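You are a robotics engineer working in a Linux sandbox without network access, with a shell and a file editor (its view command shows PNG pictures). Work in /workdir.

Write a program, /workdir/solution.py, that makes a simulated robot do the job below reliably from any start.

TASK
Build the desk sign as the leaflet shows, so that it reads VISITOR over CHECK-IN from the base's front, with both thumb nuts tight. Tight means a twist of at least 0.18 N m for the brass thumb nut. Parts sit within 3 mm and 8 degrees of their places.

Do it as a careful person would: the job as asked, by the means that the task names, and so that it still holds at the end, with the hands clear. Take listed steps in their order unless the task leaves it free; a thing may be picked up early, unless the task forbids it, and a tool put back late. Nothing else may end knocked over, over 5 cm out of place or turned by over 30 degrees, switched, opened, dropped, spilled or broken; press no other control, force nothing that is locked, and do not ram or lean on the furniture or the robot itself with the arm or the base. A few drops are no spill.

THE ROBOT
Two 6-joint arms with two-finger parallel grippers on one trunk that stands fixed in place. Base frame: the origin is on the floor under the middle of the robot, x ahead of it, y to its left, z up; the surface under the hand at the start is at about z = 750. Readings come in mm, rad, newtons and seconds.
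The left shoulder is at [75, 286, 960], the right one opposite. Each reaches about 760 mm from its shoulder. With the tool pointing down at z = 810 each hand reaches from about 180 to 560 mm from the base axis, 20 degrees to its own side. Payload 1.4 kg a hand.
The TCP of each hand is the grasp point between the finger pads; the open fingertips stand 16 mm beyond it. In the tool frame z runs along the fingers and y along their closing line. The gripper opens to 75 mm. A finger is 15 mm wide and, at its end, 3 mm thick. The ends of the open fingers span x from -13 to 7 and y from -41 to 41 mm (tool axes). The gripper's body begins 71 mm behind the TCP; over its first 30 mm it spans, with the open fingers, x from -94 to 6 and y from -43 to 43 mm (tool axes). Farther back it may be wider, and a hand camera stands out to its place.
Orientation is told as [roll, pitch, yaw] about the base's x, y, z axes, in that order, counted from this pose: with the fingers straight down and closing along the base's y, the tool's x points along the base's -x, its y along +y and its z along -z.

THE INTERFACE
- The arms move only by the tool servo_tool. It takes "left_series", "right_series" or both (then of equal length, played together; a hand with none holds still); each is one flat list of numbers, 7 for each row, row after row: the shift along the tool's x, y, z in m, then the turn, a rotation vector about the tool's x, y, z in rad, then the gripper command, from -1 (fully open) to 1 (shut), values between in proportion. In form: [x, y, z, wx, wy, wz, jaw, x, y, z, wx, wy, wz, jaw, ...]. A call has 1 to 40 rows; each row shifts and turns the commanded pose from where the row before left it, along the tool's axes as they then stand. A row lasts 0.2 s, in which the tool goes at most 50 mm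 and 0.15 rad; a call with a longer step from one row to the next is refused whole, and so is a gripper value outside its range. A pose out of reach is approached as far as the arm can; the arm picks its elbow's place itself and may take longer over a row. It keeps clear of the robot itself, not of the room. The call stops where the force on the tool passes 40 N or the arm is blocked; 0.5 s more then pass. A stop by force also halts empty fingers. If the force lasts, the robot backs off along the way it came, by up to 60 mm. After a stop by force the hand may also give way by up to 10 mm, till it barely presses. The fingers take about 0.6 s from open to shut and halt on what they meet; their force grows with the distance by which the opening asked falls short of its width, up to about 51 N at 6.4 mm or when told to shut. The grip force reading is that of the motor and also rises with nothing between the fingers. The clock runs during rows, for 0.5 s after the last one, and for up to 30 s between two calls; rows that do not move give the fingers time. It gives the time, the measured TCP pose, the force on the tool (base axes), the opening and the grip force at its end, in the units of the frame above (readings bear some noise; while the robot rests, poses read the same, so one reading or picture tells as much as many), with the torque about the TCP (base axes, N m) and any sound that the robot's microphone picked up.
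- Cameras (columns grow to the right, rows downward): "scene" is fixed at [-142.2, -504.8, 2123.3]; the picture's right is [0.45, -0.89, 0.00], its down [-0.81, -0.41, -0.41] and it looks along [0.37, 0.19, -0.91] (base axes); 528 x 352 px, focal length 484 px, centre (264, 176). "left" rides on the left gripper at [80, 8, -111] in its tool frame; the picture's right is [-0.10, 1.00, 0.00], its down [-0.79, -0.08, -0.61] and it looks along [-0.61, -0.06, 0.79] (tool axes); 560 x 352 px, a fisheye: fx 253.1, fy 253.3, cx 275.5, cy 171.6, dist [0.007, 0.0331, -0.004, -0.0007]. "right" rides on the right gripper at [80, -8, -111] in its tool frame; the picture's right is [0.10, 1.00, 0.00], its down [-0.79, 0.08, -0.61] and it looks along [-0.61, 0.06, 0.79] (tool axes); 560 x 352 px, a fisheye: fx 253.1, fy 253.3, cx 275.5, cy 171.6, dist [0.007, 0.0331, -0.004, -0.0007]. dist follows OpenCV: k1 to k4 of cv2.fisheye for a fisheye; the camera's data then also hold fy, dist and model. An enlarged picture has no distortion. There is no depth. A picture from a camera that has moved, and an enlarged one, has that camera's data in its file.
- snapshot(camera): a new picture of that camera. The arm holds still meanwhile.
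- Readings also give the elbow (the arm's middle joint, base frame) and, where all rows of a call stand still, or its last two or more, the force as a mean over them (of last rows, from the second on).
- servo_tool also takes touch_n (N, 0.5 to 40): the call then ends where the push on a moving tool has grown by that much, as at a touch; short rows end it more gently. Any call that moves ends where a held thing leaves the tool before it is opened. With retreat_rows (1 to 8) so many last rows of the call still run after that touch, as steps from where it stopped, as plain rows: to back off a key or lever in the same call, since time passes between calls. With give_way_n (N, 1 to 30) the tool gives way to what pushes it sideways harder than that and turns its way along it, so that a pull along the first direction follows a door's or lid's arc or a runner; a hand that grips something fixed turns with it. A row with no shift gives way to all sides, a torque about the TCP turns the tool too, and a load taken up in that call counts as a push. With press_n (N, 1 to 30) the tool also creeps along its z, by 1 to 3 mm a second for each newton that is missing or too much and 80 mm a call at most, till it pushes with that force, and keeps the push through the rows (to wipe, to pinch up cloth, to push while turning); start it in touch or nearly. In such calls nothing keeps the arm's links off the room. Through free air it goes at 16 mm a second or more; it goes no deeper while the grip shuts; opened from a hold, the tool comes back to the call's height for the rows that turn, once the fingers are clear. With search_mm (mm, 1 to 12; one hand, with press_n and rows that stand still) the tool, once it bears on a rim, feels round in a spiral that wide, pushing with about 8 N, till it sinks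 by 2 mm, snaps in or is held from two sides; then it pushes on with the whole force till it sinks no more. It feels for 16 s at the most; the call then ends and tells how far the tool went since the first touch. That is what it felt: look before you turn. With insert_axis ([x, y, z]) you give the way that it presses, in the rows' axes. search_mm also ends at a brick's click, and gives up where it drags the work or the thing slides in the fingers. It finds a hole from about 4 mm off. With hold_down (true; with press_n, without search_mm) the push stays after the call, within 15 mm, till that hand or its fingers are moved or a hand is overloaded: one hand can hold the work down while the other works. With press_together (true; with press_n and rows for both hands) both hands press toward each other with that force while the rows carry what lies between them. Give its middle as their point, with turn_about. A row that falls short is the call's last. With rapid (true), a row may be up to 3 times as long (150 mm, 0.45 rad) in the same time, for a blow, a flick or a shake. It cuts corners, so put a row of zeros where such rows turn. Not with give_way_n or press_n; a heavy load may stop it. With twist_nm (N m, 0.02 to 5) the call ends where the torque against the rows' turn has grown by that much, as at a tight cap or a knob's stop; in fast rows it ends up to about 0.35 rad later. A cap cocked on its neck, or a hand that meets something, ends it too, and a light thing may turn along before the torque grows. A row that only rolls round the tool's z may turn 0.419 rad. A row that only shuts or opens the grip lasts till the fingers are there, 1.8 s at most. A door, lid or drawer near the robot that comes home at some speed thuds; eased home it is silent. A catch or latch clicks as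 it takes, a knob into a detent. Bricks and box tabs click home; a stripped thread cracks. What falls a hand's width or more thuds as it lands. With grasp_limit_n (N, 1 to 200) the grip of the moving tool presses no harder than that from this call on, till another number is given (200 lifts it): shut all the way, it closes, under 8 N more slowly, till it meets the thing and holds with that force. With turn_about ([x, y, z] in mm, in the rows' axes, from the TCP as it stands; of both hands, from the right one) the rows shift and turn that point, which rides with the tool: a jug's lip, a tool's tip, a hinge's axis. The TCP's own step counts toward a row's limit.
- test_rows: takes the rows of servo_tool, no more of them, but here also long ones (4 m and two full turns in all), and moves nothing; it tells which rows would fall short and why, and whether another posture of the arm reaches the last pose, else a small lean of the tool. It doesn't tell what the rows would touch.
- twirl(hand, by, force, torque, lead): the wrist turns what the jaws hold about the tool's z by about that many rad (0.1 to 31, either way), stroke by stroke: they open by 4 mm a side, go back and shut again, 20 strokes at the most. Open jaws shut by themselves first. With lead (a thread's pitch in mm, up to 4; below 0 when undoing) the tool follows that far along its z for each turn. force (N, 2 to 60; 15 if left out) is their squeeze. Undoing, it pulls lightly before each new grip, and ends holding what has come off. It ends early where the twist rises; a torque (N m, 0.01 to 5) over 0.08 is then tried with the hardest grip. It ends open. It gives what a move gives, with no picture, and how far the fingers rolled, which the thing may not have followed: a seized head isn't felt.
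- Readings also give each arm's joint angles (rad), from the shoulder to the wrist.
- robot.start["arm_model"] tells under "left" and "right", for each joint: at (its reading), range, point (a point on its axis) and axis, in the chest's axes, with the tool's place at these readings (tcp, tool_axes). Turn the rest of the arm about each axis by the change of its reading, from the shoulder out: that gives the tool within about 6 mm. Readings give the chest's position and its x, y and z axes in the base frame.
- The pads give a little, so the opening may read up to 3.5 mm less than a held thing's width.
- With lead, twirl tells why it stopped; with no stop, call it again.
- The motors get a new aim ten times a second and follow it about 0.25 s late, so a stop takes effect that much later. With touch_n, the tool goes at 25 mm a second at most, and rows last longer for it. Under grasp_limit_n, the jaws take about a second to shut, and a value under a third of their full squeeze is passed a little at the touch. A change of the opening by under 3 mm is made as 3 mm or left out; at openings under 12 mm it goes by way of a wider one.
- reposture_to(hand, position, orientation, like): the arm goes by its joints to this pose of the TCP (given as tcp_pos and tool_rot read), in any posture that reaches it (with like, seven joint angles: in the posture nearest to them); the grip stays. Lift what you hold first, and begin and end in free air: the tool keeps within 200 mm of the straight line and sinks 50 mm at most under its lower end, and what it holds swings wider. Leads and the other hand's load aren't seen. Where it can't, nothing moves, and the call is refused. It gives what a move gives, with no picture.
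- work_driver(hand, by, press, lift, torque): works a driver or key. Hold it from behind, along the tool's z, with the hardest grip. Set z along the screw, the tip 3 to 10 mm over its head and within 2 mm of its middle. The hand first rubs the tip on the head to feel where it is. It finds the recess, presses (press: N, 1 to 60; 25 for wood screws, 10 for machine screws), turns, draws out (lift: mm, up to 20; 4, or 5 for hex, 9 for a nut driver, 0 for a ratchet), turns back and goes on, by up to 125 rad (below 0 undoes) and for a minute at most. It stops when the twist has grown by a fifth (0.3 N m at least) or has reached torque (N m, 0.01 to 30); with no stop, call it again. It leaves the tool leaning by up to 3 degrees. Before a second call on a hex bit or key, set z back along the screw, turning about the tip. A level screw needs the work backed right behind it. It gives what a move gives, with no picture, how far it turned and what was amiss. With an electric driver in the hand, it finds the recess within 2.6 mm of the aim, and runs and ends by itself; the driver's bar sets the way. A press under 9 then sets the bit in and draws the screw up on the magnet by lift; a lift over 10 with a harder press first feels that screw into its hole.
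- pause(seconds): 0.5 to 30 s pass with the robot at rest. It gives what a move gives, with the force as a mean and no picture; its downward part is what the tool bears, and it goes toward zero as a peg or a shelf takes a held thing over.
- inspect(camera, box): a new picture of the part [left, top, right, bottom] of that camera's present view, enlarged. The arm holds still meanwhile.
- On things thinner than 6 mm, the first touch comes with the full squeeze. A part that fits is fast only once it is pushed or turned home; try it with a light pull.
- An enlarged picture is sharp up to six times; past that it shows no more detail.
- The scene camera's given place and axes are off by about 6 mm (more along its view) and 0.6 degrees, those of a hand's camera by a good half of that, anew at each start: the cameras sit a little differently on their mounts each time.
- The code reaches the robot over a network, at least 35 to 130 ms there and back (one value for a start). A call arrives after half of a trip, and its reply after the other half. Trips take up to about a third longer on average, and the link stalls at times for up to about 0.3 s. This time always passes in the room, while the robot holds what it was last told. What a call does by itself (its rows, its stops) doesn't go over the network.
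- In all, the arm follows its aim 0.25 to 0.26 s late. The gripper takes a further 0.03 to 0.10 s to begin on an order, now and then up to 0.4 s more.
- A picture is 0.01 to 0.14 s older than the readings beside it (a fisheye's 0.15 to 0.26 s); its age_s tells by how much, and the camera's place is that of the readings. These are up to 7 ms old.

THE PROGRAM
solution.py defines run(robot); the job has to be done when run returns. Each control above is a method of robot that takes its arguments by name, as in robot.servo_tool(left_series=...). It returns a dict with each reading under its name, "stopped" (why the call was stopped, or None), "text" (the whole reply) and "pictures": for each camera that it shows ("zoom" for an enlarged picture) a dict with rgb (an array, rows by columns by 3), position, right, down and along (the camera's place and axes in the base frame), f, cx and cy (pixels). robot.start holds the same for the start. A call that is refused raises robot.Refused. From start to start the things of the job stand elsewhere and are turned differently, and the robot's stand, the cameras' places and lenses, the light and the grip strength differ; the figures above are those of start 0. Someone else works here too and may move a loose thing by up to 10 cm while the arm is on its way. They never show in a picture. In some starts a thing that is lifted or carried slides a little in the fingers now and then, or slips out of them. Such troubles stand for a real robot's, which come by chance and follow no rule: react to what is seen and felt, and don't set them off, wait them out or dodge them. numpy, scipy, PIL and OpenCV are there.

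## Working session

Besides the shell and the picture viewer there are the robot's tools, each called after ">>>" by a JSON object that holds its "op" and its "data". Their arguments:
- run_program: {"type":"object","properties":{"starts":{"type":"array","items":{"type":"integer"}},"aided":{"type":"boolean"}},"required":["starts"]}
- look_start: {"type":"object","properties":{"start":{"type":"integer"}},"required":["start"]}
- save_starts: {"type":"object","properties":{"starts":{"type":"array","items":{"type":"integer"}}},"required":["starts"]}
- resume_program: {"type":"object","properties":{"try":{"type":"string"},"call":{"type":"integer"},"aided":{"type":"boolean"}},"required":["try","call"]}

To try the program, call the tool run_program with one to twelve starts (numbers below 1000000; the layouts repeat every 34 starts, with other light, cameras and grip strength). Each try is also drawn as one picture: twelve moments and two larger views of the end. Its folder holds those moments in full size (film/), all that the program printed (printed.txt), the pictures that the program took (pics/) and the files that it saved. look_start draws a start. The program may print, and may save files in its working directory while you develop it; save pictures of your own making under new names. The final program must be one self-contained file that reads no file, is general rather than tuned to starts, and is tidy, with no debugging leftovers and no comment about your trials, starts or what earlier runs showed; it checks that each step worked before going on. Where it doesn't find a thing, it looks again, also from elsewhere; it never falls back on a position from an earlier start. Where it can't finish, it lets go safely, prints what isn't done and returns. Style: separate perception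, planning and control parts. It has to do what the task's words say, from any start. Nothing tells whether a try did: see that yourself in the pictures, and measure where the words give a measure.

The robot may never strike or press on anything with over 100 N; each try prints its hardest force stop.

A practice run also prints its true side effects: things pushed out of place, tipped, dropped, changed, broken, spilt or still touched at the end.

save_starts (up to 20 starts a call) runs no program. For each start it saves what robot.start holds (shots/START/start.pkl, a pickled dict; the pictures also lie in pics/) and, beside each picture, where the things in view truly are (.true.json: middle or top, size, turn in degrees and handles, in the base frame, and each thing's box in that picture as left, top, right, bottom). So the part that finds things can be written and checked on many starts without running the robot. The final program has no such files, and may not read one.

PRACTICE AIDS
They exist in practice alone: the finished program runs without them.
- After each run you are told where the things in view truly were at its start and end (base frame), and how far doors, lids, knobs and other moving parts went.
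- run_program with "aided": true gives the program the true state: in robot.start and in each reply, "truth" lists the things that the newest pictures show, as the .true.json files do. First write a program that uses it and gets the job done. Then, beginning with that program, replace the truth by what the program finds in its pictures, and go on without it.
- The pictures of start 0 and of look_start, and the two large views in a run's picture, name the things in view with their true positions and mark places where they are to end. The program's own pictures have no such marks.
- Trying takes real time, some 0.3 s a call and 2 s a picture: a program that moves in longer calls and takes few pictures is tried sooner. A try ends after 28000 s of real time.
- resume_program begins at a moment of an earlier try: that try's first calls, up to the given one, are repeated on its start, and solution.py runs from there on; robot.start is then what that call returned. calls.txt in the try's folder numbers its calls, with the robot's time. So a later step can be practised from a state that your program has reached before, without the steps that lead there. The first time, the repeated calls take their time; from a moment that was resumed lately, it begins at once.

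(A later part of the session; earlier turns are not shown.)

```bash
cd /workdir && cat src/85_skills.py
```

```text
# ======================================================================================
# Control: fitting the parts
# ======================================================================================

NO_FORCE = np.zeros(3)


class Seating:
    """Puts the held tile into a slot. Its leading corner goes in where there is room, is
    pushed into the slot's corner, and stays there while the tile is raised upright."""

    HIGH, OVER = (4.0, 7.0, 50.0), (3.2, 4.0)

    def __init__(self, hand, host, index, scene):
        self.hand, self.host, self.scene = hand, host, scene
        self.tries = {Slot(host, index, side): 0 for side in (-1, 1)}
        self.choose_side()

    def choose_side(self):
        """Lean to the side that has failed less often, or else to the handier one."""
        obstacles = Obstacles(self.scene.things(self.hand.held))
        costs = {slot: slot.cost(self.hand.arm, self.hand.grasp, obstacles, 0.0) + 50 * count
                 for slot, count in self.tries.items()}
        self.slot = min(costs, key=costs.get)
        if np.isinf(costs[self.slot]):
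            raise Trouble("the tile has turned in the fingers")

    def tool(self, place, lean=1.0, swing=0.0):
        return self.slot.leaning(place, lean, swing) @ inverse(self.hand.grip)

    def felt(self):
        return self.slot.place_of(self.hand.tool @ self.hand.grip)

    def push(self, *stages, pace=4.0):
        """Stages are the force toward the corner, the leading corner's place, lean and swing."""
        self.hand.push([(self.tool(*pose), -self.slot.direction(force)) for force, *pose in stages],
                       transform(self.hand.grip, self.slot.lead), pace)

    def measure(self):
        around = transform(self.host.pose, self.slot.rim + box_corners((-24, -60, 0), (24, 16, 0)))
        picture = self.hand.measure([self.scene.base], around)
        self.slot.host = self.scene.as_seen(self.host, picture)
        return picture

    def touch_down(self):
        """Set the tile on the rim. A picture tells least along its line of sight, so the tile
        is taken to be where, on that line, it touches."""
        self.hand.line(self.tool((*self.OVER, 12)), pace=10)
        self.hand.line(self.tool((*self.OVER, 3)), pace=4)
        self.hand.trim(self.tool((*self.OVER, 3)), 1.8, 1)
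        self.push((NO_FORCE, (*self.OVER, -4.5), 1.0), pace=3)
        eye, pose = self.measure().eye, self.hand.held.pose
        poses = [shift(*step * unit(transform(pose, self.slot.lead) - eye)) @ pose
                 for step in np.arange(-5, 5, 0.1)]
        places = np.array([self.slot.place_of(pose) for pose in poses])
        depths = ((SLOT_SIZE - places[:, :2]) * np.tan([TILT_ACROSS, TILT_ALONG])).min(1)
        touching = places[:, 2] < -depths * np.all(places[:, :2] > 0, axis=1)
        if touching.any() and not touching[0]:
            self.hand.grip = inverse(self.hand.tool) @ poses[touching.argmax()]

    def slide_in(self):
        """Whether the tile goes down to the slot's floor."""
        corner = (0.4, 0.2, min(self.felt()[2], -1.8) - 0.3)
        self.push(((3, 3, 4), corner, 1.0))
        if np.any(self.felt()[:2] > (1.6, 1.4)):
            self.push(((4.5, 4.5, 3), corner, 1.0))
        if np.any(self.felt()[:2] < (-3.5, -4.5)):
            return False
        self.push(((2.3, 2.3, 4), (0.7, 0.3, -4.5), 0.8), ((1.7, 1.7, 5.5), (0.5, 0.3, -6), 0.55),
                  ((1.5, 1.5, 7), (0.3, 0.2, -7), 0.3), pace=5)
        if self.felt()[2] > -5.5:
            self.push(*(((0, 0.5, 6), (0.6, 0.3, -7), 0.3, swing * DEG) for swing in (3, -3, 0)), pace=2.5)
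        if self.felt()[2] > -4.5:
            return False
        self.push(((0, 0, 5), (0.5, 0.5, -7), 0.0), pace=6)
        return self.felt()[2] < -5.5

    def run(self):
        for _ in range(4):
            self.measure()
            side = self.slot.side
            self.choose_side()
            if self.slot.side != side:
                self.hand.line(self.tool(self.HIGH))
                self.measure()
            self.touch_down()
            if self.slide_in():
                return
            self.tries[self.slot] += 1
            self.hand.relax()
            self.hand.line(raised(self.hand.tool, 18), pace=6)
            self.hand.line(self.tool(self.HIGH))
        raise Trouble("the tile doesn't go into its slot")


class Mounting:
    """Puts the held rail over the posts: at each step of theirs first the hole near the hand,
    then the far one, which is swung to and fro until it drops."""

    def __init__(self, hand, scene):
        self.hand, self.scene, self.base = hand, scene, scene.base

    def tool(self, near, far, offset=(0, 0), swing=0.0):
        """The tool's pose with the holes at these heights."""
        axes = rot_z(swing / (2 * POST_Y)) @ rot_x((far - near) / (2 * POST_Y))
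        hole = frame(axes, (offset[0], offset[1] - POST_Y, near))
        return self.base.pose @ hole @ shift(0, POST_Y, 0) @ inverse(self.hand.grip)

    def beside(self, height):
        return self.tool(POST_TIP + height, POST_TIP + height + 2, (-30, 0))

    def felt(self):
        """The heights of the near hole and of the far one."""
        holes = np.c_[Base.posts, (0, 0)]
        return transform(inverse(self.base.pose) @ self.hand.tool @ self.hand.grip, holes)[:, 2]

    def push(self, tools, force=NO_FORCE):
        self.hand.push([(tool, force) for tool in tools], transform(self.hand.grip, (0, -60, 0)), 3)

    def pass_step(self, level):
        """Whether both holes go over the step of the posts that ends at this height."""
        self.hand.line(self.tool(level + 5, level + 12), pace=8)
        self.hand.trim(self.tool(level + 5, level + 12))
        self.push([self.tool(level - 5, level + 7)])
        for radius in (1.5, 3.0):
            if self.felt()[0] > level - 2.5:
                self.push([self.tool(level - 5, level + 7, offset) for offset in [*circle(radius, 0, 8), (0, 0)]])
        if self.felt()[0] > level - 2.5:
            return False
        self.push([self.tool(level - 6, level - 9)])
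        for width in (9, 18):
            self.push([self.tool(level - 6, level - 9, swing=swing) for swing in (width, -width, 0)])
            if self.felt()[1] < level - 4:
                return True
        return False

    def run(self):
        seat = self.hand.held.seat
        for _ in range(3):
            self.hand.line(self.beside(10))
            self.base = self.scene.as_seen(self.scene.base, self.hand.measure([]))
            if all(self.pass_step(top) for _, top in POST_STEPS[::-1] if top > seat):
                self.hand.line(self.tool(seat + 1, seat + 1), pace=6)
                self.push([self.tool(seat - 1, seat - 1)], -2 * UP)
                if np.all(self.felt() < seat + (2.5, 5)):
                    return
            self.hand.relax()
            self.hand.line(self.tool(POST_TIP + 12, POST_TIP + 14), pace=6)
        raise Trouble("the rail doesn't go over the posts")


class AtPost:
    """Work at the tip of one post."""

    def __init__(self, hand, post, scene):
        self.hand, self.post, self.scene = hand, post, scene
        self.tip = transform(scene.base.pose, (*post, POST_TIP))

    @property
    def shank(self):
        return self.tip + box_corners((-9, -9, -85), (9, 9, 0))

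    def find_tip(self, picture):
        self.tip = transform(self.scene.as_seen(self.scene.base, picture).pose, (*self.post, POST_TIP))


class Threading(AtPost):
    """Puts the held thumb nut on a post and gives it its first turn."""

    @property
    def yaws(self):
        if not np.isfinite(nut_cost(self.hand.arm, self.hand.grasp, self.tip)):
            raise Trouble("the nut has turned in the fingers")
        return starting_yaws(self.hand.arm, self.tip, self.hand.grasp.tool)

    def tool(self, height, yaw):
        """The tool's pose with the nut's collar that high over the post's tip."""
        return frame(rot_z(yaw), self.tip + (height - NUT_COLLAR[1]) * UP) @ inverse(self.hand.grip)

    def felt(self):
        """The nut's collar from the post's tip."""
        return transform(self.hand.tool @ self.hand.grip, NUT_COLLAR[1] * UP) - self.tip

    def push(self, height, yaws, force, pace):
        self.hand.push([(self.tool(height, yaw), -force * UP) for yaw in yaws], self.hand.grip[:3, 3], pace)

    def run(self):
        hand = self.hand
        for _ in range(4):
            hand.line(self.tool(NUT_HOVER, self.yaws[0]))
            self.find_tip(hand.measure([], self.shank))
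            yaws = self.yaws
            hand.line(self.tool(3, yaws[0]), pace=4)
            hand.trim(self.tool(3, yaws[0]), 0.7, 4)
            self.push(-6, yaws[:1], 0, 3)
            self.push(-9, yaws[:1], 2, 3)
            self.push(self.felt()[2] - 0.5, yaws, 3, FAST)
            if self.felt()[2] < -3 and np.linalg.norm(self.felt()[:2]) < 5:
                return
            hand.relax()
            hand.line(self.tool(3, yaws[-1]), pace=4)
            hand.follow([hand.posture_for(self.tool(3, yaw)) for yaw in yaws[::-1]], dwell=0)
        raise Trouble("the nut doesn't go on its post")


class Screwing(AtPost):
    """Screws a started thumb nut down, stroke by stroke, and tightens it."""

    OPEN, LIGHT_SQUEEZE, WHOLE_WAY = 50.0, 14.0, 9 * 2 * np.pi
    SEATING_TWIST, TIGHT_TWIST, TIGHTENING_LEAD = 0.08, 0.28, 2.6 * DEG

    def __init__(self, hand, post, scene, nut):
        super().__init__(hand, post, scene)
        self.nut, self.hold = nut, turning_tool(hand.arm, self.tip)
        self.yaws = stroke_yaws(hand.arm, self.tip, self.hold, TURNING_HEIGHTS)
        self.friction = []

    def tool(self, yaw):
        return frame(rot_z(yaw), self.tip + (NUT_SEAT - POST_TIP) * UP) @ self.hold

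    def above(self):
        """A pose over the nut from which the fingers can come down around it."""
        for yaw in self.yaws:
            if distance := leeway(self.hand.arm, self.tool(yaw), backed, APPROACHES[1:]):
                return backed(self.tool(yaw), distance)
        raise Trouble("the nut is out of reach")

    @property
    def yaw(self):
        middle = self.yaws.mean()
        return middle + heading(rot_z(-middle) @ -self.hand.tool[:3, 0])

    def regrip(self, yaw, squeeze):
        """Let the nut go, turn to a yaw and grip it there."""
        hand = self.hand
        hand.relax()
        hand.open(self.OPEN)
        yaws = np.linspace(self.yaw, yaw, int(abs(yaw - self.yaw) / (8 * DEG)) + 2)
        hand.follow([hand.posture_for(self.tool(yaw)) for yaw in yaws], dwell=0)
        hand.shut(squeeze)
        if abs(hand.gap - 2 * NUT_HEAD[0]) > 4:
            raise Trouble("the nut is not on its post", self.nut)

    def turn(self, yaws):
        self.hand.push([(self.tool(yaw), -UP) for yaw in yaws], np.zeros(3), FAST)

    def run_down(self):
        """One stroke with a grip that slips at a light twist; whether the nut met the rail."""
        self.regrip(self.yaws[0], self.LIGHT_SQUEEZE)
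        for part in np.array_split(self.yaws[1:], 3):
            self.turn(part)
            if len(self.friction) >= 3 and self.hand.twist > np.median(self.friction) + self.SEATING_TWIST:
                return True
            self.friction.append(self.hand.twist)
        return False

    def tighten(self):
        """Whether the nut stands against the full twist. The wrist's command leads it by a
        fixed angle, which bounds the twist."""
        self.regrip(self.yaws[len(self.yaws) // 3], 200)
        start, stands = self.yaw, 0
        while stands < 2 and start - self.yaw < 50 * DEG:
            before = self.yaw
            self.turn([before - self.TIGHTENING_LEAD])
            firm = self.hand.twist > np.median(self.friction) + self.TIGHT_TWIST
            stands += firm or before - self.yaw < 0.2 * DEG
        return stands == 2 and firm

    def run(self):
        self.find_tip(self.hand.zoom(self.shank))
        self.hand.line(self.tool(self.yaw), pace=8)
        strokes = int(self.WHOLE_WAY / np.ptp(self.yaws))
        for stroke in range(2 * strokes):
            if (self.run_down() or stroke >= strokes) and self.tighten():
                return
        raise Trouble("the nut doesn't get tight")
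```

```bash
cd /workdir && cat src/90_worker.py src/95_job.py
```

```text
# ======================================================================================
# Control: both hands at the desk
# ======================================================================================

class Worker:
    """Looks around and moves things. One hand works at a time; the other is parked."""

    def __init__(self, robot):
        self.hands = {side: Hand(robot, side) for side in ("right", "left")}
        self.arms = [hand.arm for hand in self.hands.values()]
        self.active, self.scene, self.lookouts = self.hands["right"], None, {}
        self.doubtful, self.stuck_with, self.surveys = [], None, 0

    def park(self, hand):
        self._go(hand, read_posture(hand.arm, PARKED[hand.side]))

    def _go(self, hand, posture):
        points, route = gripper_points(round(max(hand.gap, (1 - hand.jaw) / 2 * MAX_GAP))), [posture]
        if hand.held is not None:
            points = np.r_[points, load_points(hand.held, hand.grip)]
        if self.scene is not None:
            route = plan_route(hand.arm, hand.joints, posture, points, Obstacles(self.scene.things(hand.held)))
        if route is None:
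            raise Trouble(f"the {hand.side} arm finds no way")
        hand.follow(route, 0.6 * FAST if isinstance(hand.held, Rail) else FAST)

    def travel(self, hand, posture):
        if hand is not self.active:
            self.park(self.active)
            self.active = hand
        self._go(hand, posture)

    def reach(self, hand, tool):
        self.travel(hand, hand.posture_for(tool))

    def survey(self):
        """Pictures of the whole desk, by arm."""
        pictures = {hand.arm: [] for hand in self.hands.values()}
        for hand in (self.hands["left"], self.hands["right"]):
            hand.aim_gap(MAX_GAP)
            for posture in survey_postures(hand.arm, self.surveys):
                self.travel(hand, posture)
                pictures[hand.arm].append(hand.look())
        self.surveys += 1
        return pictures

    def get_bearings(self):
        """Find all things, and with their help the arms' errors."""
        surveys = self.survey()
        for hand in self.hands.values():
            hand.arm.assume(Arm.TYPICAL)
            hand.white = balance_white(surveys[hand.arm])
            for picture in surveys[hand.arm]:
                picture.white = hand.white
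                picture.update()
        self.scene = Scene(surveys)
        for hand in self.hands.values():
            hand.lens.update()
            self.lookouts[hand] = Lookouts(hand.arm, hand.lens, self.scene.base)

    def look_at(self, targets):
        """Go where most of the targets can be seen; gives the hand and the targets in view."""
        def choice(hand):
            score, posture, shown = self.lookouts[hand].choose(targets, self.scene, hand.joints)
            return score - 2 * (hand is not self.active), hand, posture, shown

        if not targets:
            return self.active, []
        _, hand, posture, shown = max(map(choice, self.hands.values()), key=lambda found: found[0])
        if shown:
            hand.aim_gap(MAX_GAP)
            self.travel(hand, posture)
        return hand, shown

    def look_around(self, thing, place, count, size=None):
        """Pictures of a place from several sides; with a size, enlarged ones of that much."""
        pictures = []
        for _ in range(count):
            hand, shown = self.look_at([spot_target(thing, place, 6.0, [p.eye for p in pictures])])
            if shown:
                pictures.append(hand.zoom(place + box_corners([-size] * 3, [size] * 3)) if size else hand.look())
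        return pictures

    def search(self, kind, place=None):
        """Look for lacking things of a kind around a place, and then everywhere."""
        if place is not None and kind is not Rail:
            self.scene.update(self.look_around(None, np.r_[place[:2], DESK + 30], 5))
        if self.scene.lacks(kind):
            self.scene.update(sum(self.survey().values(), []))

    def study(self, thing):
        """Find out from close pictures how a tile or nut lies."""
        pictures = self.look_around(thing, thing.place, 3, thing.radius + 6)
        fit, found = fit_at(type(thing), pictures, thing.place, self.scene.things(thing), wobble=UNSURE)
        if fit < 0.5:
            raise Trouble(f"{thing.name} can't be made out", thing)
        thing.pose = found.pose_like(thing.pose)

    def read_letters(self, tiles):
        """Read the letters of these tiles, as far as their faces can be seen."""
        used = {tile: [] for tile in tiles}
        while True:
            hand, shown = self.look_at([face_target(tile, eyes) for tile, eyes in used.items()
                                        if tile.letter is None and len(eyes) < 4])
            if not shown:
                return
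            for tile, *_ in shown:
                picture = hand.zoom(tile.corners)
                used[tile].append(picture.eye)
                letter, upside_down = read_face(tile, picture, self.scene.things(tile))
                if letter == "" or (letter and upside_down):
                    tile.pose = tile.pose @ HALF_TURNS[letter == ""]
                tile.letter = letter or None

    def pick(self, hand, thing, grasp):
        tool = thing.pose @ grasp.entry
        hand.aim_gap(grasp.gap)
        self.reach(hand, backed(tool, leeway(hand.arm, tool, backed, APPROACHES)))
        self.doubtful.append(thing)
        self.scene.confirm(thing, hand.zoom(thing.corners, 90) if isinstance(thing, Nut) else hand.look())
        tool = thing.pose @ grasp.entry
        hand.line(backed(tool, 30), tool)
        hand.trim(tool, 1.2)
        hand.take(thing, grasp)
        hand.lift()

    def set_down(self, hand, plan, stage=None):
        """Leave the held thing on the desk."""
        thing = hand.held
        for _ in range(3):
            stage = stage or plan.stage_for(hand.arm, hand.grasp)
            tool = stage.release @ hand.grasp.tool
            self.reach(hand, raised(tool, leeway(hand.arm, tool, raised, LIFTS) or LIFTS[0]))
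            hand.measure([])
            tool = stage.release @ hand.grasp.tool
            if np.isfinite(grasp_cost(hand.arm, tool, hand.grasp, plan.obstacles, 0.0)):
                break
            stage = None
        else:
            raise Trouble(f"{thing.name} can't be set down")
        hand.line(raised(tool, 4), pace=10)
        hand.trim(raised(tool, 4), 1.5, 1)
        hand.push([(raised(tool, -2), NO_FORCE)], hand.grip[:3, 3], 3)
        thing.pose = stage.rest
        hand.release()
        self.trust(thing)

    def lay_down(self, hand):
        """Leave the held thing on the bare desk, however it then comes to lie."""
        thing, grasp = hand.held, hand.grasp
        points = np.r_[gripper_points(grasp.gap), load_points(thing, hand.grip)]
        obstacles = Obstacles(self.scene.things(thing))
        axes = grasp.tool[:3, :3] if isinstance(thing, Rail) else FINGERS_DOWN
        for (_, spot), yaw in itertools.product(free_spots(self.scene, thing, ()), np.arange(0, 360, 30) * DEG):
            tool = frame(rot_z(yaw) @ axes, spot)
            tool = raised(tool, DESK + 8 - transform(tool, points)[:, 2].min())
            if obstacles.clearance(transform(tool, points)) > 7 and grasp_cost(hand.arm, tool, grasp, obstacles) < np.inf:
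                self.reach(hand, raised(tool, leeway(hand.arm, tool, raised, LIFTS)))
                hand.line(raised(tool, -7), pace=4)
                thing.pose = hand.tool @ hand.grip
                return hand.release()
        raise Trouble(f"there is no place for {thing.name}")

    def trust(self, thing):
        """A thing that was handled is where it is thought to be."""
        self.doubtful = [other for other in self.doubtful if other is not thing]

    def handle(self, thing, goal=None, direct=True, shunned=()):
        """Take a thing up, and leave it at a stage unless the grasp suits the goal. Gives
        whether it could be taken at all."""
        if isinstance(thing, Nut) or not settled(thing.pose)[1]:
            self.study(thing)
        plan = Transfer(self.scene, thing, self.arms, goal, shunned)
        found = plan.first_hold(direct)
        if found is None:
            return False
        arm, grasp, alias, stage = found
        hand, thing.pose = self.hands[arm.side], thing.pose @ alias
        self.pick(hand, thing, grasp)
        if stage is not None:
            self.set_down(hand, plan, stage)
        return True

    def advance(self, thing, goal=None, direct=True):
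        """Handle a thing, or else a neighbour that hinders the hand."""
        if not (self.handle(thing, goal, direct)
                or any(self.handle(other, shunned=[thing]) for other in self.scene.neighbours(thing))):
            raise Trouble(f"there is no way to take {thing.name}", thing)

    def fetch(self, thing, goal):
        """Get a thing into a grasp that suits a goal; gives the hand that holds it."""
        for other in self.scene.in_the_way():
            if other is not thing:
                self.advance(other)
        for _ in range(6):
            self.advance(thing, goal)
            if self.active.held is thing:
                return self.active
        raise Trouble(f"{thing.name} doesn't get into a suitable grasp", thing)

    def free_hand(self):
        """After a trouble: put down what is still held, and get the hand clear."""
        hand, thing = self.active, self.active.held
        if not hand.holds:
            if thing is not None:
                thing.pose = hand.tool @ hand.grip
            hand.release()
            hand.anchor()
        elif self.stuck_with is thing:
            self.lay_down(hand)
        else:
            self.stuck_with = thing
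            hand.relax()
            hand.lift()
            hand.anchor()
            self.set_down(hand, Transfer(self.scene, thing, []))
        self.stuck_with = None

    def recover(self):
        """Get the hand clear and find again what may have moved."""
        self.free_hand()
        while self.doubtful:
            thing = self.doubtful[-1]
            self.scene.forget(thing)
            self.search(type(thing), thing.place)
            self.trust(thing)


# ======================================================================================
# The job
# ======================================================================================

class Job(Worker):
    """The leaflet's steps. Each is checked; it is due until it has passed, and again if the
    part that it built in turns out not to be there."""

    MOST_TROUBLES = 8

    def __init__(self, robot):
        super().__init__(robot)
        self.passed = {}
        self.steps = [("finding the parts", self.get_bearings),
                      *self.row_steps(LOWER_ROW, "lower"), ("the slotted rail", self.put_rail, True),
                      *self.row_steps(UPPER_ROW, "upper"), ("the top rail", self.put_rail, False)]
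        for side, post in zip(("right", "left"), Base.posts):
            self.steps += [(f"starting the {side} nut", self.start_nut, post),
                           (f"tightening the {side} nut", self.tighten_nut, post)]

    def row_steps(self, row, name):
        return [*((f"tile {letter} in slot {index + 1} of the {name} row", self.put_tile, row, index)
                  for index, letter in enumerate(row)), (f"checking the {name} row", self.check_row, row)]

    def steps_due(self):
        return [step for step in self.steps
                if step[0] not in self.passed or self.passed[step[0]] not in [None, *self.scene.built]]

    def host_of(self, row):
        return next(thing for thing in [self.scene.base, *self.scene.built] if getattr(thing, "row", "") == row)

    def tiles_in(self, host):
        seats = np.array([Slot(host, index).seat[:3, 3] for index in range(len(host.row))])
        return [thing for thing in self.scene.built if np.linalg.norm(seats - thing.place, axis=1).min() < 5]

    def tile_with(self, letter, goal):
        """A loose tile with this letter; tiles that can't be read where they lie are moved."""
        def effort(tile):
            return np.linalg.norm(tile.place - self.scene.base.place)

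        for _ in range(8):
            if not any(tile.letter == letter for tile in self.scene.all_loose(Tile)):
                self.read_letters(self.scene.all_loose(Tile))
            found, unread = ([t for t in self.scene.all_loose(Tile) if t.letter == k] for k in (letter, None))
            if found:
                return min(found, key=effort)
            if unread:
                tile = min(unread, key=effort)
                self.study(tile)
                self.read_letters([tile])
                if tile.letter is None:
                    self.advance(tile, goal, direct=False)
            elif self.scene.lacks(Tile):
                self.search(Tile)
            else:
                for tile in self.scene.all_loose(Tile):
                    tile.letter = None
        raise Trouble(f"no tile {letter} is found")

    def put_tile(self, row, index):
        host, hand = self.host_of(row), self.hands["right"]
        slots = [Slot(host, index, side) for side in (-1, 1)]
        for tile in self.tiles_in(host):
            if (tile.place - slots[0].seat[:3, 3]) @ host.pose[:3, 1] < 0:
                self.scene.loosen(tile)
        obstacles = Obstacles(self.scene.things(*self.scene.all_loose(Tile), *self.scene.in_the_way()))

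        @functools.lru_cache(maxsize=None)
        def goal(arm, grasp):
            return min(slot.cost(arm, grasp, obstacles) for slot in slots) if arm is hand.arm else np.inf

        tile = self.tile_with(row[index], goal)
        self.fetch(tile, goal)
        seating = Seating(hand, host, index, self.scene)
        self.reach(hand, seating.tool(Seating.HIGH))
        seating.run()
        self.scene.build_in(tile, Slot(host, index).seat)
        hand.release()
        self.check_tiles([tile], host)
        self.trust(tile)
        return tile

    def check_tiles(self, tiles, host):
        """See from the front that these tiles show their letters and sit in their slots."""
        used = {tile: [] for tile in tiles}
        while used:
            hand, shown = self.look_at([face_target(tile, eyes) for tile, eyes in used.items() if len(eyes) < 5])
            if not shown:
                tile = next(iter(used))
                raise Trouble(f"tile {tile.letter} doesn't sit in its slot", tile)
            for tile, *_ in shown:
                picture = hand.zoom(transform(tile.pose, box_corners((-20, -40, -34), (20, 40, 24))))
                used[tile].append(picture.eye)
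                sits = self.scene.sits(tile, host, picture)
                used[tile] += [picture.eye] * (sits is False)
                if sits:
                    del used[tile]

    def check_row(self, row):
        self.check_tiles(self.tiles_in(self.host_of(row)), self.host_of(row))

    def put_rail(self, slotted):
        hand, base = self.hands["right"], self.scene.base
        if not any(rail.slotted == slotted for rail in self.scene.all_loose(Rail)):
            self.search(Rail)
            raise Trouble("a rail is not found")
        rail = next(rail for rail in self.scene.all_loose(Rail) if rail.slotted == slotted)
        obstacles = Obstacles(self.scene.things(rail, *self.scene.in_the_way()))
        self.fetch(rail, lambda arm, grasp: rail_cost(arm, grasp, rail, base, obstacles) if arm is hand.arm else np.inf)
        mounting = Mounting(hand, self.scene)
        self.reach(hand, mounting.beside(15))
        mounting.run()
        self.scene.build_in(rail, base.pose @ shift(0, 0, rail.seat))
        hand.release()
        for post in Base.posts:
            if abs(self.rise_at(rail, np.array([*post, rail.height]), post)) > 2.5:
                raise Trouble("the rail doesn't sit on its seat")
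        self.trust(rail)
        return rail

    def rise_at(self, thing, point, post):
        """How far a point of a part on a post lies over its place."""
        base = self.scene.base
        points = transform(base.pose, box_corners((-20, -20, 10), (20, 20, 150)) + (*post, 0))
        ahead = transform(thing.pose, point) - 22 * base.pose[:3, 0]
        hand, _ = self.look_at([Target(thing, ahead[None], -base.pose[:3, 0], (0.35, 1.0), [], 0.0)])
        return self.scene.rise(thing, point, base, hand.zoom(points))

    def start_nut(self, post):
        tip = transform(self.scene.base.pose, (*post, POST_TIP))
        if not self.scene.all_loose(Nut):
            self.search(Nut)
            raise Trouble("a thumb nut is not found")
        nut = min(self.scene.all_loose(Nut), key=lambda nut: np.linalg.norm(nut.place - tip))
        hand = self.fetch(nut, functools.lru_cache(maxsize=None)(functools.partial(nut_cost, tip=tip)))
        threading = Threading(hand, post, self.scene)
        self.reach(hand, threading.tool(NUT_HOVER, threading.yaws[0]))
        threading.run()
        self.scene.build_in(nut, self.scene.base.pose @ shift(*post, POST_TIP))
        hand.release()
        self.trust(nut)
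        return nut

    def tighten_nut(self, post):
        seat = self.scene.base.pose @ shift(*post, NUT_SEAT)
        nut = min(self.scene.built, key=lambda thing: np.linalg.norm(thing.place - seat[:3, 3]))
        screwing = max((Screwing(hand, post, self.scene, nut) for hand in self.hands.values()),
                       key=lambda screwing: len(screwing.yaws) + 3 * (screwing.hand is self.active))
        screwing.hand.aim_gap(screwing.OPEN)
        self.reach(screwing.hand, screwing.above())
        screwing.run()
        screwing.hand.release()
        nut.pose = seat
        if abs(self.rise_at(nut, np.zeros(3), post)) > 2.5:
            raise Trouble("the nut doesn't sit on the rail")

    def work(self):
        """Do the steps that are due; gives the trouble at which it gives up, if any."""
        troubles, shaken = Counter(), False
        while self.steps_due():
            name, action, *arguments = self.steps_due()[0]
            try:
                if shaken and self.scene is not None:
                    self.recover()
                else:
                    self.passed[name] = action(*arguments)
                shaken = False
            except Exception as trouble:
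                troubles[name] += 1
                if troubles[name] >= self.MOST_TROUBLES:
                    return trouble
                self.doubtful += filter(None, [getattr(trouble, "thing", None)])
                shaken = True
        return None

    def leave(self):
        """Let go of what is held and take both hands out of the way."""
        for hand in (self.active, *self.hands.values()):
            try:
                if hand.held is not None:
                    self.free_hand()
                self.park(hand)
            except Exception as trouble:
                print(f"The {hand.side} hand stays where it is: {trouble}.")


def run(robot):
    job = Job(robot)
    trouble = job.work()
    job.leave()
    if trouble is None:
        print("The sign reads VISITOR over CHECK-IN, and both thumb nuts are tight.")
    else:
        print(f"Not done ({trouble}):", "; ".join(step[0] for step in job.steps_due()))
```

```bash
cd /workdir && cat src/80_hand.py src/60_scene.py
```

```text
# ======================================================================================
# Control: one hand
# ======================================================================================

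HALF_BAND = np.array([0.004, 0.015, 0.015, 0.010, 0.012, 0.011])
STIFFNESS = np.array([80.0, 80.0, 80.0, 10.0, 10.0, 10.0]) * 1000
ROW_SHIFT, ROW_TURN, MAX_ROWS, FAST = 45.0, 0.14, 40, 60.0


class Hand:
    """Moves one arm. Its joints stop short of their command by a friction band, so each
    command is sent that far beyond its goal; the bands are learned on the way."""

    def __init__(self, robot, side):
        self.robot, self.side = robot, side
        self.reading = robot.start
        read = self.read_pose()
        self.arm = Arm(side, inverse(read) @ camera_pose(robot.start["pictures"][side]))
        self.command = self.joints
        self.band, self.anchored, self.strain = HALF_BAND.copy(), np.zeros(6), 0.0
        self.jaw, self.white = -1.0, np.zeros(3, np.float32)
        self.lens = Picture(robot.start["pictures"][side], self.arm, self.command, self.gap, self.white)
        self.held, self.grip, self.width = None, None, 0.0

    def read_pose(self):
        axes = Rotation.from_euler("xyz", self.reading[self.side + "_tool_rot"]).as_matrix()
        return frame(axes @ FINGERS_DOWN, self.reading[self.side + "_tcp_pos"])

    @property
    def joints(self):
        return self.arm.backward(self.read_pose())

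    @property
    def preload(self):
        return preload_of(self.command, self.joints)

    @property
    def tool(self):
        return self.arm.true_tool(self.joints, self.preload)

    @property
    def gap(self):
        return self.reading[self.side + "_finger_gap"]

    @property
    def twist(self):
        """The torque against a clockwise turn about the vertical, with the joints' friction."""
        return self.reading[self.side + "_moment"][2]

    @property
    def grasp(self):
        return Grasp(inverse(self.grip), self.width, 0.0)

    @property
    def holds(self):
        return self.held is not None and self.width - 4 < self.gap < self.width + 2.5

    def look(self):
        data = self.robot.snapshot(camera=self.side)["pictures"][self.side]
        return Picture(data, self.arm, self.command, self.gap, self.white)

    def zoom(self, points, least=60.0):
        """An enlarged picture that holds these points."""
        pixels = self.lens.seen_from(self.joints).project(points)
        size = np.array(self.lens.rgb.shape[1::-1])
        half = np.clip(np.ptp(pixels, axis=0).max() / 2 + 8, least / 2, size[1] / 2)
        middle = np.clip((pixels.min(0) + pixels.max(0)) / 2, half, size - half)
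        box = np.r_[middle - half, middle + half].round().tolist()
        data = self.robot.inspect(camera=self.side, box=box)["pictures"]["zoom"]
        return Picture(data, self.arm, self.command, self.gap, self.white)

    def send(self, commands, rest=1, **options):
        """Play one row for each joint command, and some rows that stand still."""
        poses = [self.arm.forward(joints) for joints in [self.command, *commands]]
        steps = [inverse(a) @ b for a, b in zip(poses, poses[1:])] + [np.eye(4)] * rest
        rows = np.array([[*(step[:3, 3] / 1000), *rotation_vector(step), self.jaw] for step in steps])
        for first in range(0, len(rows), MAX_ROWS):
            series = {self.side + "_series": rows[first:first + MAX_ROWS].ravel().tolist()}
            try:
                self.reading = self.robot.servo_tool(**series, **options)
                stopped = self.reading["stopped"] or ("short" in self.reading["text"] and "it fell short")
            except self.robot.Refused as refusal:
                stopped = refusal
            if stopped:
                self.command, self.anchored, self.strain = self.joints, np.zeros(6), 0.0
                raise Trouble(f"the {self.side} arm stopped: {stopped}")
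        self.command = commands[-1] if len(commands) else self.command

    def _rows_to(self, start, end, pace):
        """Commands from one to another in steps that a row can make."""
        for count in itertools.count(1):
            commands = np.linspace(start, end, count + 1)
            poses = [self.arm.forward(joints) for joints in commands]
            steps = np.array([difference(a, b) for a, b in zip(poses, poses[1:])])
            turn, move = np.linalg.norm(steps.reshape(-1, 2, 3), axis=2).max(0)
            if turn < ROW_TURN and move < ROW_SHIFT and (np.abs(end - start) * LEVERS).max() < pace * count:
                return list(commands[1:])

    def follow(self, postures, pace=FAST, dwell=1, strains=None, least=0.2):
        """Go through these postures, in a straight line of the joints from each to the next.

        With strains, the commands lie that much farther still, to push on something. In free
        air the joints come to rest a band short of the command; that tells where the command
        is, and how wide the bands are."""
        commands, here, free = [self.command], self.joints, strains is None
        lead, run = self.command - here - self.strain, np.zeros(6)
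        for posture, strain in zip(postures, [0.0] * len(postures) if free else strains):
            step = posture - here
            moving = np.abs(step) * LEVERS > np.where(step * lead >= self.band * np.abs(step) / 2, 0, least)
            posture = np.where(moving, posture, here)
            turned = np.where(moving, np.sign(step) * self.band, lead)
            if np.abs(turned - lead).max() > 0.004:
                commands += self._rows_to(commands[-1], here + turned + self.strain, FAST)
            commands += self._rows_to(commands[-1], posture + turned + strain, pace)
            commands += commands[-1:] * dwell
            run = np.where(moving & (run * step < 0), 0, run) + posture - here
            here, lead, self.strain = posture, turned, strain
        before = self.joints
        self.send(commands[1:], (4 if pace > FAST / 2 else 2) - dwell)
        if free:
            way = np.sign(lead)
            slid = (np.abs(run) > 0.015) | ((self.joints - before) * way * LEVERS > 0.4)
            short = (self.command - self.joints) * way - self.band
            self.band = self.band + 0.15 * np.clip(short, -0.01, 0.01) * (self.anchored == -way)
            self.anchored = np.where(slid, way, 0)
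            stuck = np.clip(self.command - self.joints, -self.band, self.band)
            self.command = self.joints + np.where(slid, way * self.band, stuck)

    def posture_for(self, tool):
        """The joints for a true pose, with the backlash of the way there."""
        joints = self.arm.joints_for(tool, self.preload, 0.0)
        if joints is None:
            raise Trouble("a pose is out of reach")
        moving = np.abs(joints - self.joints) > 0.001
        preload = np.where(moving, np.sign(joints - self.joints), self.preload)
        better = self.arm.joints_for(tool, preload, 0.0)
        return joints if better is None else better

    def line(self, *goals, pace=15.0):
        """Go through true poses in straight lines."""
        postures = []
        for start, goal in zip([self.tool, *goals], goals):
            twist = difference(start, goal)
            count = int(max(np.linalg.norm(twist[3:]) / 14, np.linalg.norm(twist[:3]) / 0.1)) + 1
            postures += [self.posture_for(nudged(start, twist * (k + 1) / count)) for k in range(count)]
        self.follow(postures, pace, dwell=0)

    def push(self, stages, point, pace=4.0):
        """Go through true poses while a point of the tool pushes with a force; stages are
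        pairs of a pose and a force."""
        postures = [self.posture_for(tool) for tool, _ in stages]
        strains = [self.arm.point_rates(joints, point) @ force / STIFFNESS
                   for joints, (_, force) in zip(postures, stages)]
        self.follow(postures, pace, dwell=0, strains=strains, least=0.7)

    def trim(self, goal, within=1.0, tries=3):
        """Bring the tool to a true pose near by; gives the error left."""
        for attempt in range(tries + 1):
            twist = difference(self.tool, goal)
            error = max(np.linalg.norm(twist[3:]), 60 * np.linalg.norm(twist[:3]))
            if error < within or attempt == tries:
                return error
            posture = self.posture_for(goal)
            miss = np.abs(posture - self.joints) * LEVERS
            self.follow([np.where(miss > min(0.5 * within, 0.5 * miss.max()), posture, self.joints)], dwell=0)

    def relax(self):
        """Take the push out of the joints."""
        self.send(self._rows_to(self.command, self.joints, FAST), rest=0)
        self.anchored, self.strain = np.zeros(6), 0.0

    def anchor(self):
        """Move every joint a little, upward, to learn where its command is."""
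        self.follow([self.joints - 0.03 * np.r_[np.sign(self.joints[0]), 1, 1, np.sign(self.joints[3:])]])

    def aim_gap(self, gap):
        """The fingers go to this gap during the next move."""
        self.jaw = float(np.clip(1 - 2 * gap / MAX_GAP, -1, 1))

    def open(self, gap):
        self.aim_gap(gap)
        self.send([], rest=2)

    def shut(self, squeeze=200):
        self.aim_gap(0)
        self.send([], rest=2, grasp_limit_n=squeeze)

    def take(self, thing, grasp):
        """Shut on a thing; the pads centre it and turn it square to themselves."""
        self.shut()
        self.held, self.width = thing, grasp.width
        off = inverse(self.tool) @ thing.pose @ grasp.entry
        self.grip = twist_frame(np.r_[rotation_vector(off), off[:3, 3]] * (0, 1, 0, 1, 0, 1)) @ inverse(grasp.tool)
        if not self.holds:
            raise Trouble(f"{thing.name} is not between the fingers")
        thing.pinched = np.abs(grasp.tool[:3, 1]).argmax()

    def measure(self, others, *points):
        """Take a picture of the held thing, and of these points, and correct the grip by it;
        other things may hide a part of it."""
        thing = self.held
        if not self.holds:
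            raise Trouble(f"{thing.name} is no longer between the fingers")
        thing.pose = self.tool @ self.grip
        picture = self.look() if isinstance(thing, Rail) else self.zoom(np.concatenate([thing.corners, *points]), 130)
        self.grip = find_in_hand(thing, self.grip, picture, others)
        return picture

    def release(self):
        """Open gently and draw the fingers back."""
        self.relax()
        if self.jaw == 1:
            self.open(self.gap + 18)
        if self.held is not None:
            self.held.pinched = None
        self.held = None
        self.withdraw()

    def lift(self):
        self.line(raised(self.tool, leeway(self.arm, self.tool, raised, (*LIFTS, 10))))

    def withdraw(self):
        """Go back along the fingers, or else upward, as far as the arm can."""
        tool = self.tool
        for move, distances in ((backed, APPROACHES), (raised, LIFTS), (backed, (20, 10))):
            if distance := leeway(self.arm, tool, move, distances):
                return self.line(move(tool, distance), pace=20)


# ======================================================================================
# Perception: the scene
# ======================================================================================

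PART_COUNTS = {Tile: len(LOWER_ROW + UPPER_ROW), Nut: 2, Rail: 2}
ON_SPOT = np.r_[1e-5, 1e-5, 1 * DEG, 3.0, 3.0, 1.0]


class Scene:
    """What is on the desk: the base, other things that stay, loose parts and built-in parts."""

    def __init__(self, surveys):
        """Fit the arms and all things to the pictures of both arms, the leading arm's first."""
        fingers, bases = zip(*(calibrate_arm(arm, pictures) for arm, pictures in surveys.items()))
        if None in bases:
            raise Trouble("the base is not seen")
        self.base, self.loose, self.built = bases[0], [], []
        for arm, base in zip(surveys, bases):
            arm.carry(self.base.pose @ inverse(base.pose))
        pictures = sum(surveys.values(), [])
        for picture in pictures:
            picture.update()
        self.trays = find_trays(pictures)
        self.fixtures = [*self.trays, *filter(None, [find_leaflet(pictures, self.base)])]
        self.loose += find_rails(pictures, self.base)
        self.loose += find_loose(Tile, pictures, self.things())
        fitted = [self.base, *self.loose]
        for reach in (3, 2):
            sightings = sight_all(pictures, fitted, reach, self.fixtures)
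            adjust([*fingers, *sightings], {thing: resting(thing) for thing in fitted}, list(surveys))
        self.loose += find_loose(Nut, pictures, self.things())
        for tile in self.all_loose(Tile):
            guess_face(tile, pictures, self.things(tile))
        stand = Stand(np.eye(4))
        refine(stand, pictures, [], (20, 10, 5, 3), ON_LEVEL, 1500)
        self.extent = ConvexHull(np.concatenate(
            [thing.corners for thing in [self.base, *self.trays, *self.loose]])[:, :2]).equations
        self.fixtures += [stand, *map(self._cradle_under, self.all_loose(Rail))]

    def _cradle_under(self, rail):
        yaw = np.arctan(np.tan(heading(rail.pose[:3, 0])))
        return Cradle(frame(rot_z(yaw), (*rail.place[:2], DESK)) @ shift(-31 if rail.slotted else 31, 0, 0))

    def things(self, *without):
        return [t for t in [self.base, *self.fixtures, *self.loose, *self.built] if t not in without]

    def all_loose(self, kind):
        return [thing for thing in self.loose if isinstance(thing, kind)]

    def lacks(self, kind):
        return sum(isinstance(thing, kind) for thing in self.things()) < PART_COUNTS[kind]

    def in_the_way(self):
        """The loose things that lie where the sign is being built."""
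        room = Solid.box((-36, -HALF_LENGTH - 2, BASE_TOP - 2), (36, HALF_LENGTH + 2, POST_TIP))
        return [t for t in self.loose if room.distance(transform(inverse(self.base.pose), t.corners)).min() < 0]

    def neighbours(self, thing):
        """The loose tiles and nuts near a thing, the nearest first."""
        near = [t for t in self.loose if t is not thing and not isinstance(t, Rail) and thing.distance(t.place) < 110]
        return sorted(near, key=lambda other: thing.distance(other.place))

    def forget(self, thing):
        self.loose = [t for t in self.loose if t is not thing]
        self.built = [t for t in self.built if t is not thing]

    def loosen(self, thing):
        self.forget(thing)
        self.loose.append(thing)

    def build_in(self, thing, pose):
        self.forget(thing)
        self.built.append(thing)
        thing.pose = pose

    def gone(self, pictures, views):
        """The loose things whose colour is missing where they should be."""
        def is_gone(thing):
            core = transform(thing.pose, thing.core)
            count, share = poll(pictures, thing.colour, core, 400.0, self.things(thing))
            return count.mean() >= 0.8 * views and share[count > 0].mean() < 0.55

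        return [thing for thing in self.loose if is_gone(thing)]

    def update(self, pictures):
        """Forget what is gone, and find what is lacking."""
        for thing in self.gone(pictures, 2):
            self.forget(thing)
        if self.lacks(Rail):
            known = [thing.slotted for thing in self.things() if isinstance(thing, Rail)]
            self.loose += [rail for rail in find_rails(pictures, self.base) if rail.slotted not in known]
        for tile in find_loose(Tile, pictures, self.things(), least=0.45, wobble=UNSURE):
            guess_face(tile, pictures, self.things())
            self.loose.append(tile)
        if self.lacks(Nut):
            self.loose += find_loose(Nut, pictures, self.things(), least=0.45, wobble=UNSURE)

    def confirm(self, thing, picture):
        """Correct a loose thing's place by a close picture; it must be about where it was."""
        before = thing.pose
        spread = np.r_[LEVEL[:5], 0.5] * (1, 1, 0.2, 0.3, 0.3, 1)
        fit = refine(thing, [picture], self.things(), (7, 4, 2), spread)
        turn, move = np.linalg.norm(difference(before, thing.pose).reshape(2, 3), axis=1)
        if fit < 0.5 or turn > 12 * DEG or move > 10:
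            raise Trouble(f"{thing.name} is not where it was", thing)

    def as_seen(self, thing, picture, *without):
        """A copy of a fixed thing, placed as it lies for the camera that took this picture."""
        seen = copy.copy(thing)
        if refine(seen, [picture], self.things(thing, *without), (4, 2, 1), ON_SPOT) < 0.3:
            raise Trouble("the sign is not seen where it should be")
        return seen

    def expected(self, thing, host, picture):
        """The pose that a built-in part should have for the camera that took this picture."""
        return self.as_seen(host, picture).pose @ inverse(host.pose) @ thing.pose

    def sits(self, tile, host, picture):
        """Whether a built-in tile shows its letter at the right place; None if it can't be seen."""
        offset = letter_offset(tile.letter, self.expected(tile, host, picture), picture, self.things(tile))
        return None if offset is None else bool(np.all(np.abs(offset) <= (2.5, 5.0)))

    def rise(self, thing, point, host, picture):
        """How far a point of a built-in part is seen over its place; inf if the part isn't there."""
        seen = copy.copy(thing)
        seen.pose = expected = self.expected(thing, host, picture)
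        lever = max(np.linalg.norm(point), 60.0)
        spread = np.r_[2.0 / lever, 1 * DEG, 0.5 / lever, 0.5, 2.0, 3.0]
        fit = refine(seen, [picture], self.things(thing), (6, 3, 1.5), spread)
        return (transform(seen.pose, point) - transform(expected, point))[2] if fit > 0.4 else np.inf


def find_in_hand(thing, grip, picture, others):
    """Where a held thing is in the tool's frame; it may have slid along the pads."""
    def fit_from(slide, reaches, scale):
        thing.pose = picture.tool @ twist_frame(slide) @ grip
        turn, aside = thing.slack
        spread = np.r_[turn, scale * DEG, turn, scale, aside, scale]
        fit = refine(thing, [picture], others, reaches, spread_along(picture.tool, spread))
        return fit, thing.pose

    best = fit_from(np.zeros(6), (3, 2, 1), 1.0)
    if best[0] < 0.7:
        slides = [np.array([0, turn * DEG, 0, x, 0, z])
                  for turn in (0, -15, 15) for x, z in ((0, 0), (-6, 0), (6, 0), (0, -6), (0, 6), (0, 12))]
        other = max((fit_from(slide, (6, 3, 2, 1), 3.0) for slide in slides), key=lambda found: found[0])
        best = other if other[0] > best[0] + 0.1 else best
    fit, thing.pose = best
    if fit < 0.35:
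        raise Trouble(f"{thing.name} is not seen in the hand")
    return inverse(picture.tool) @ thing.pose
```

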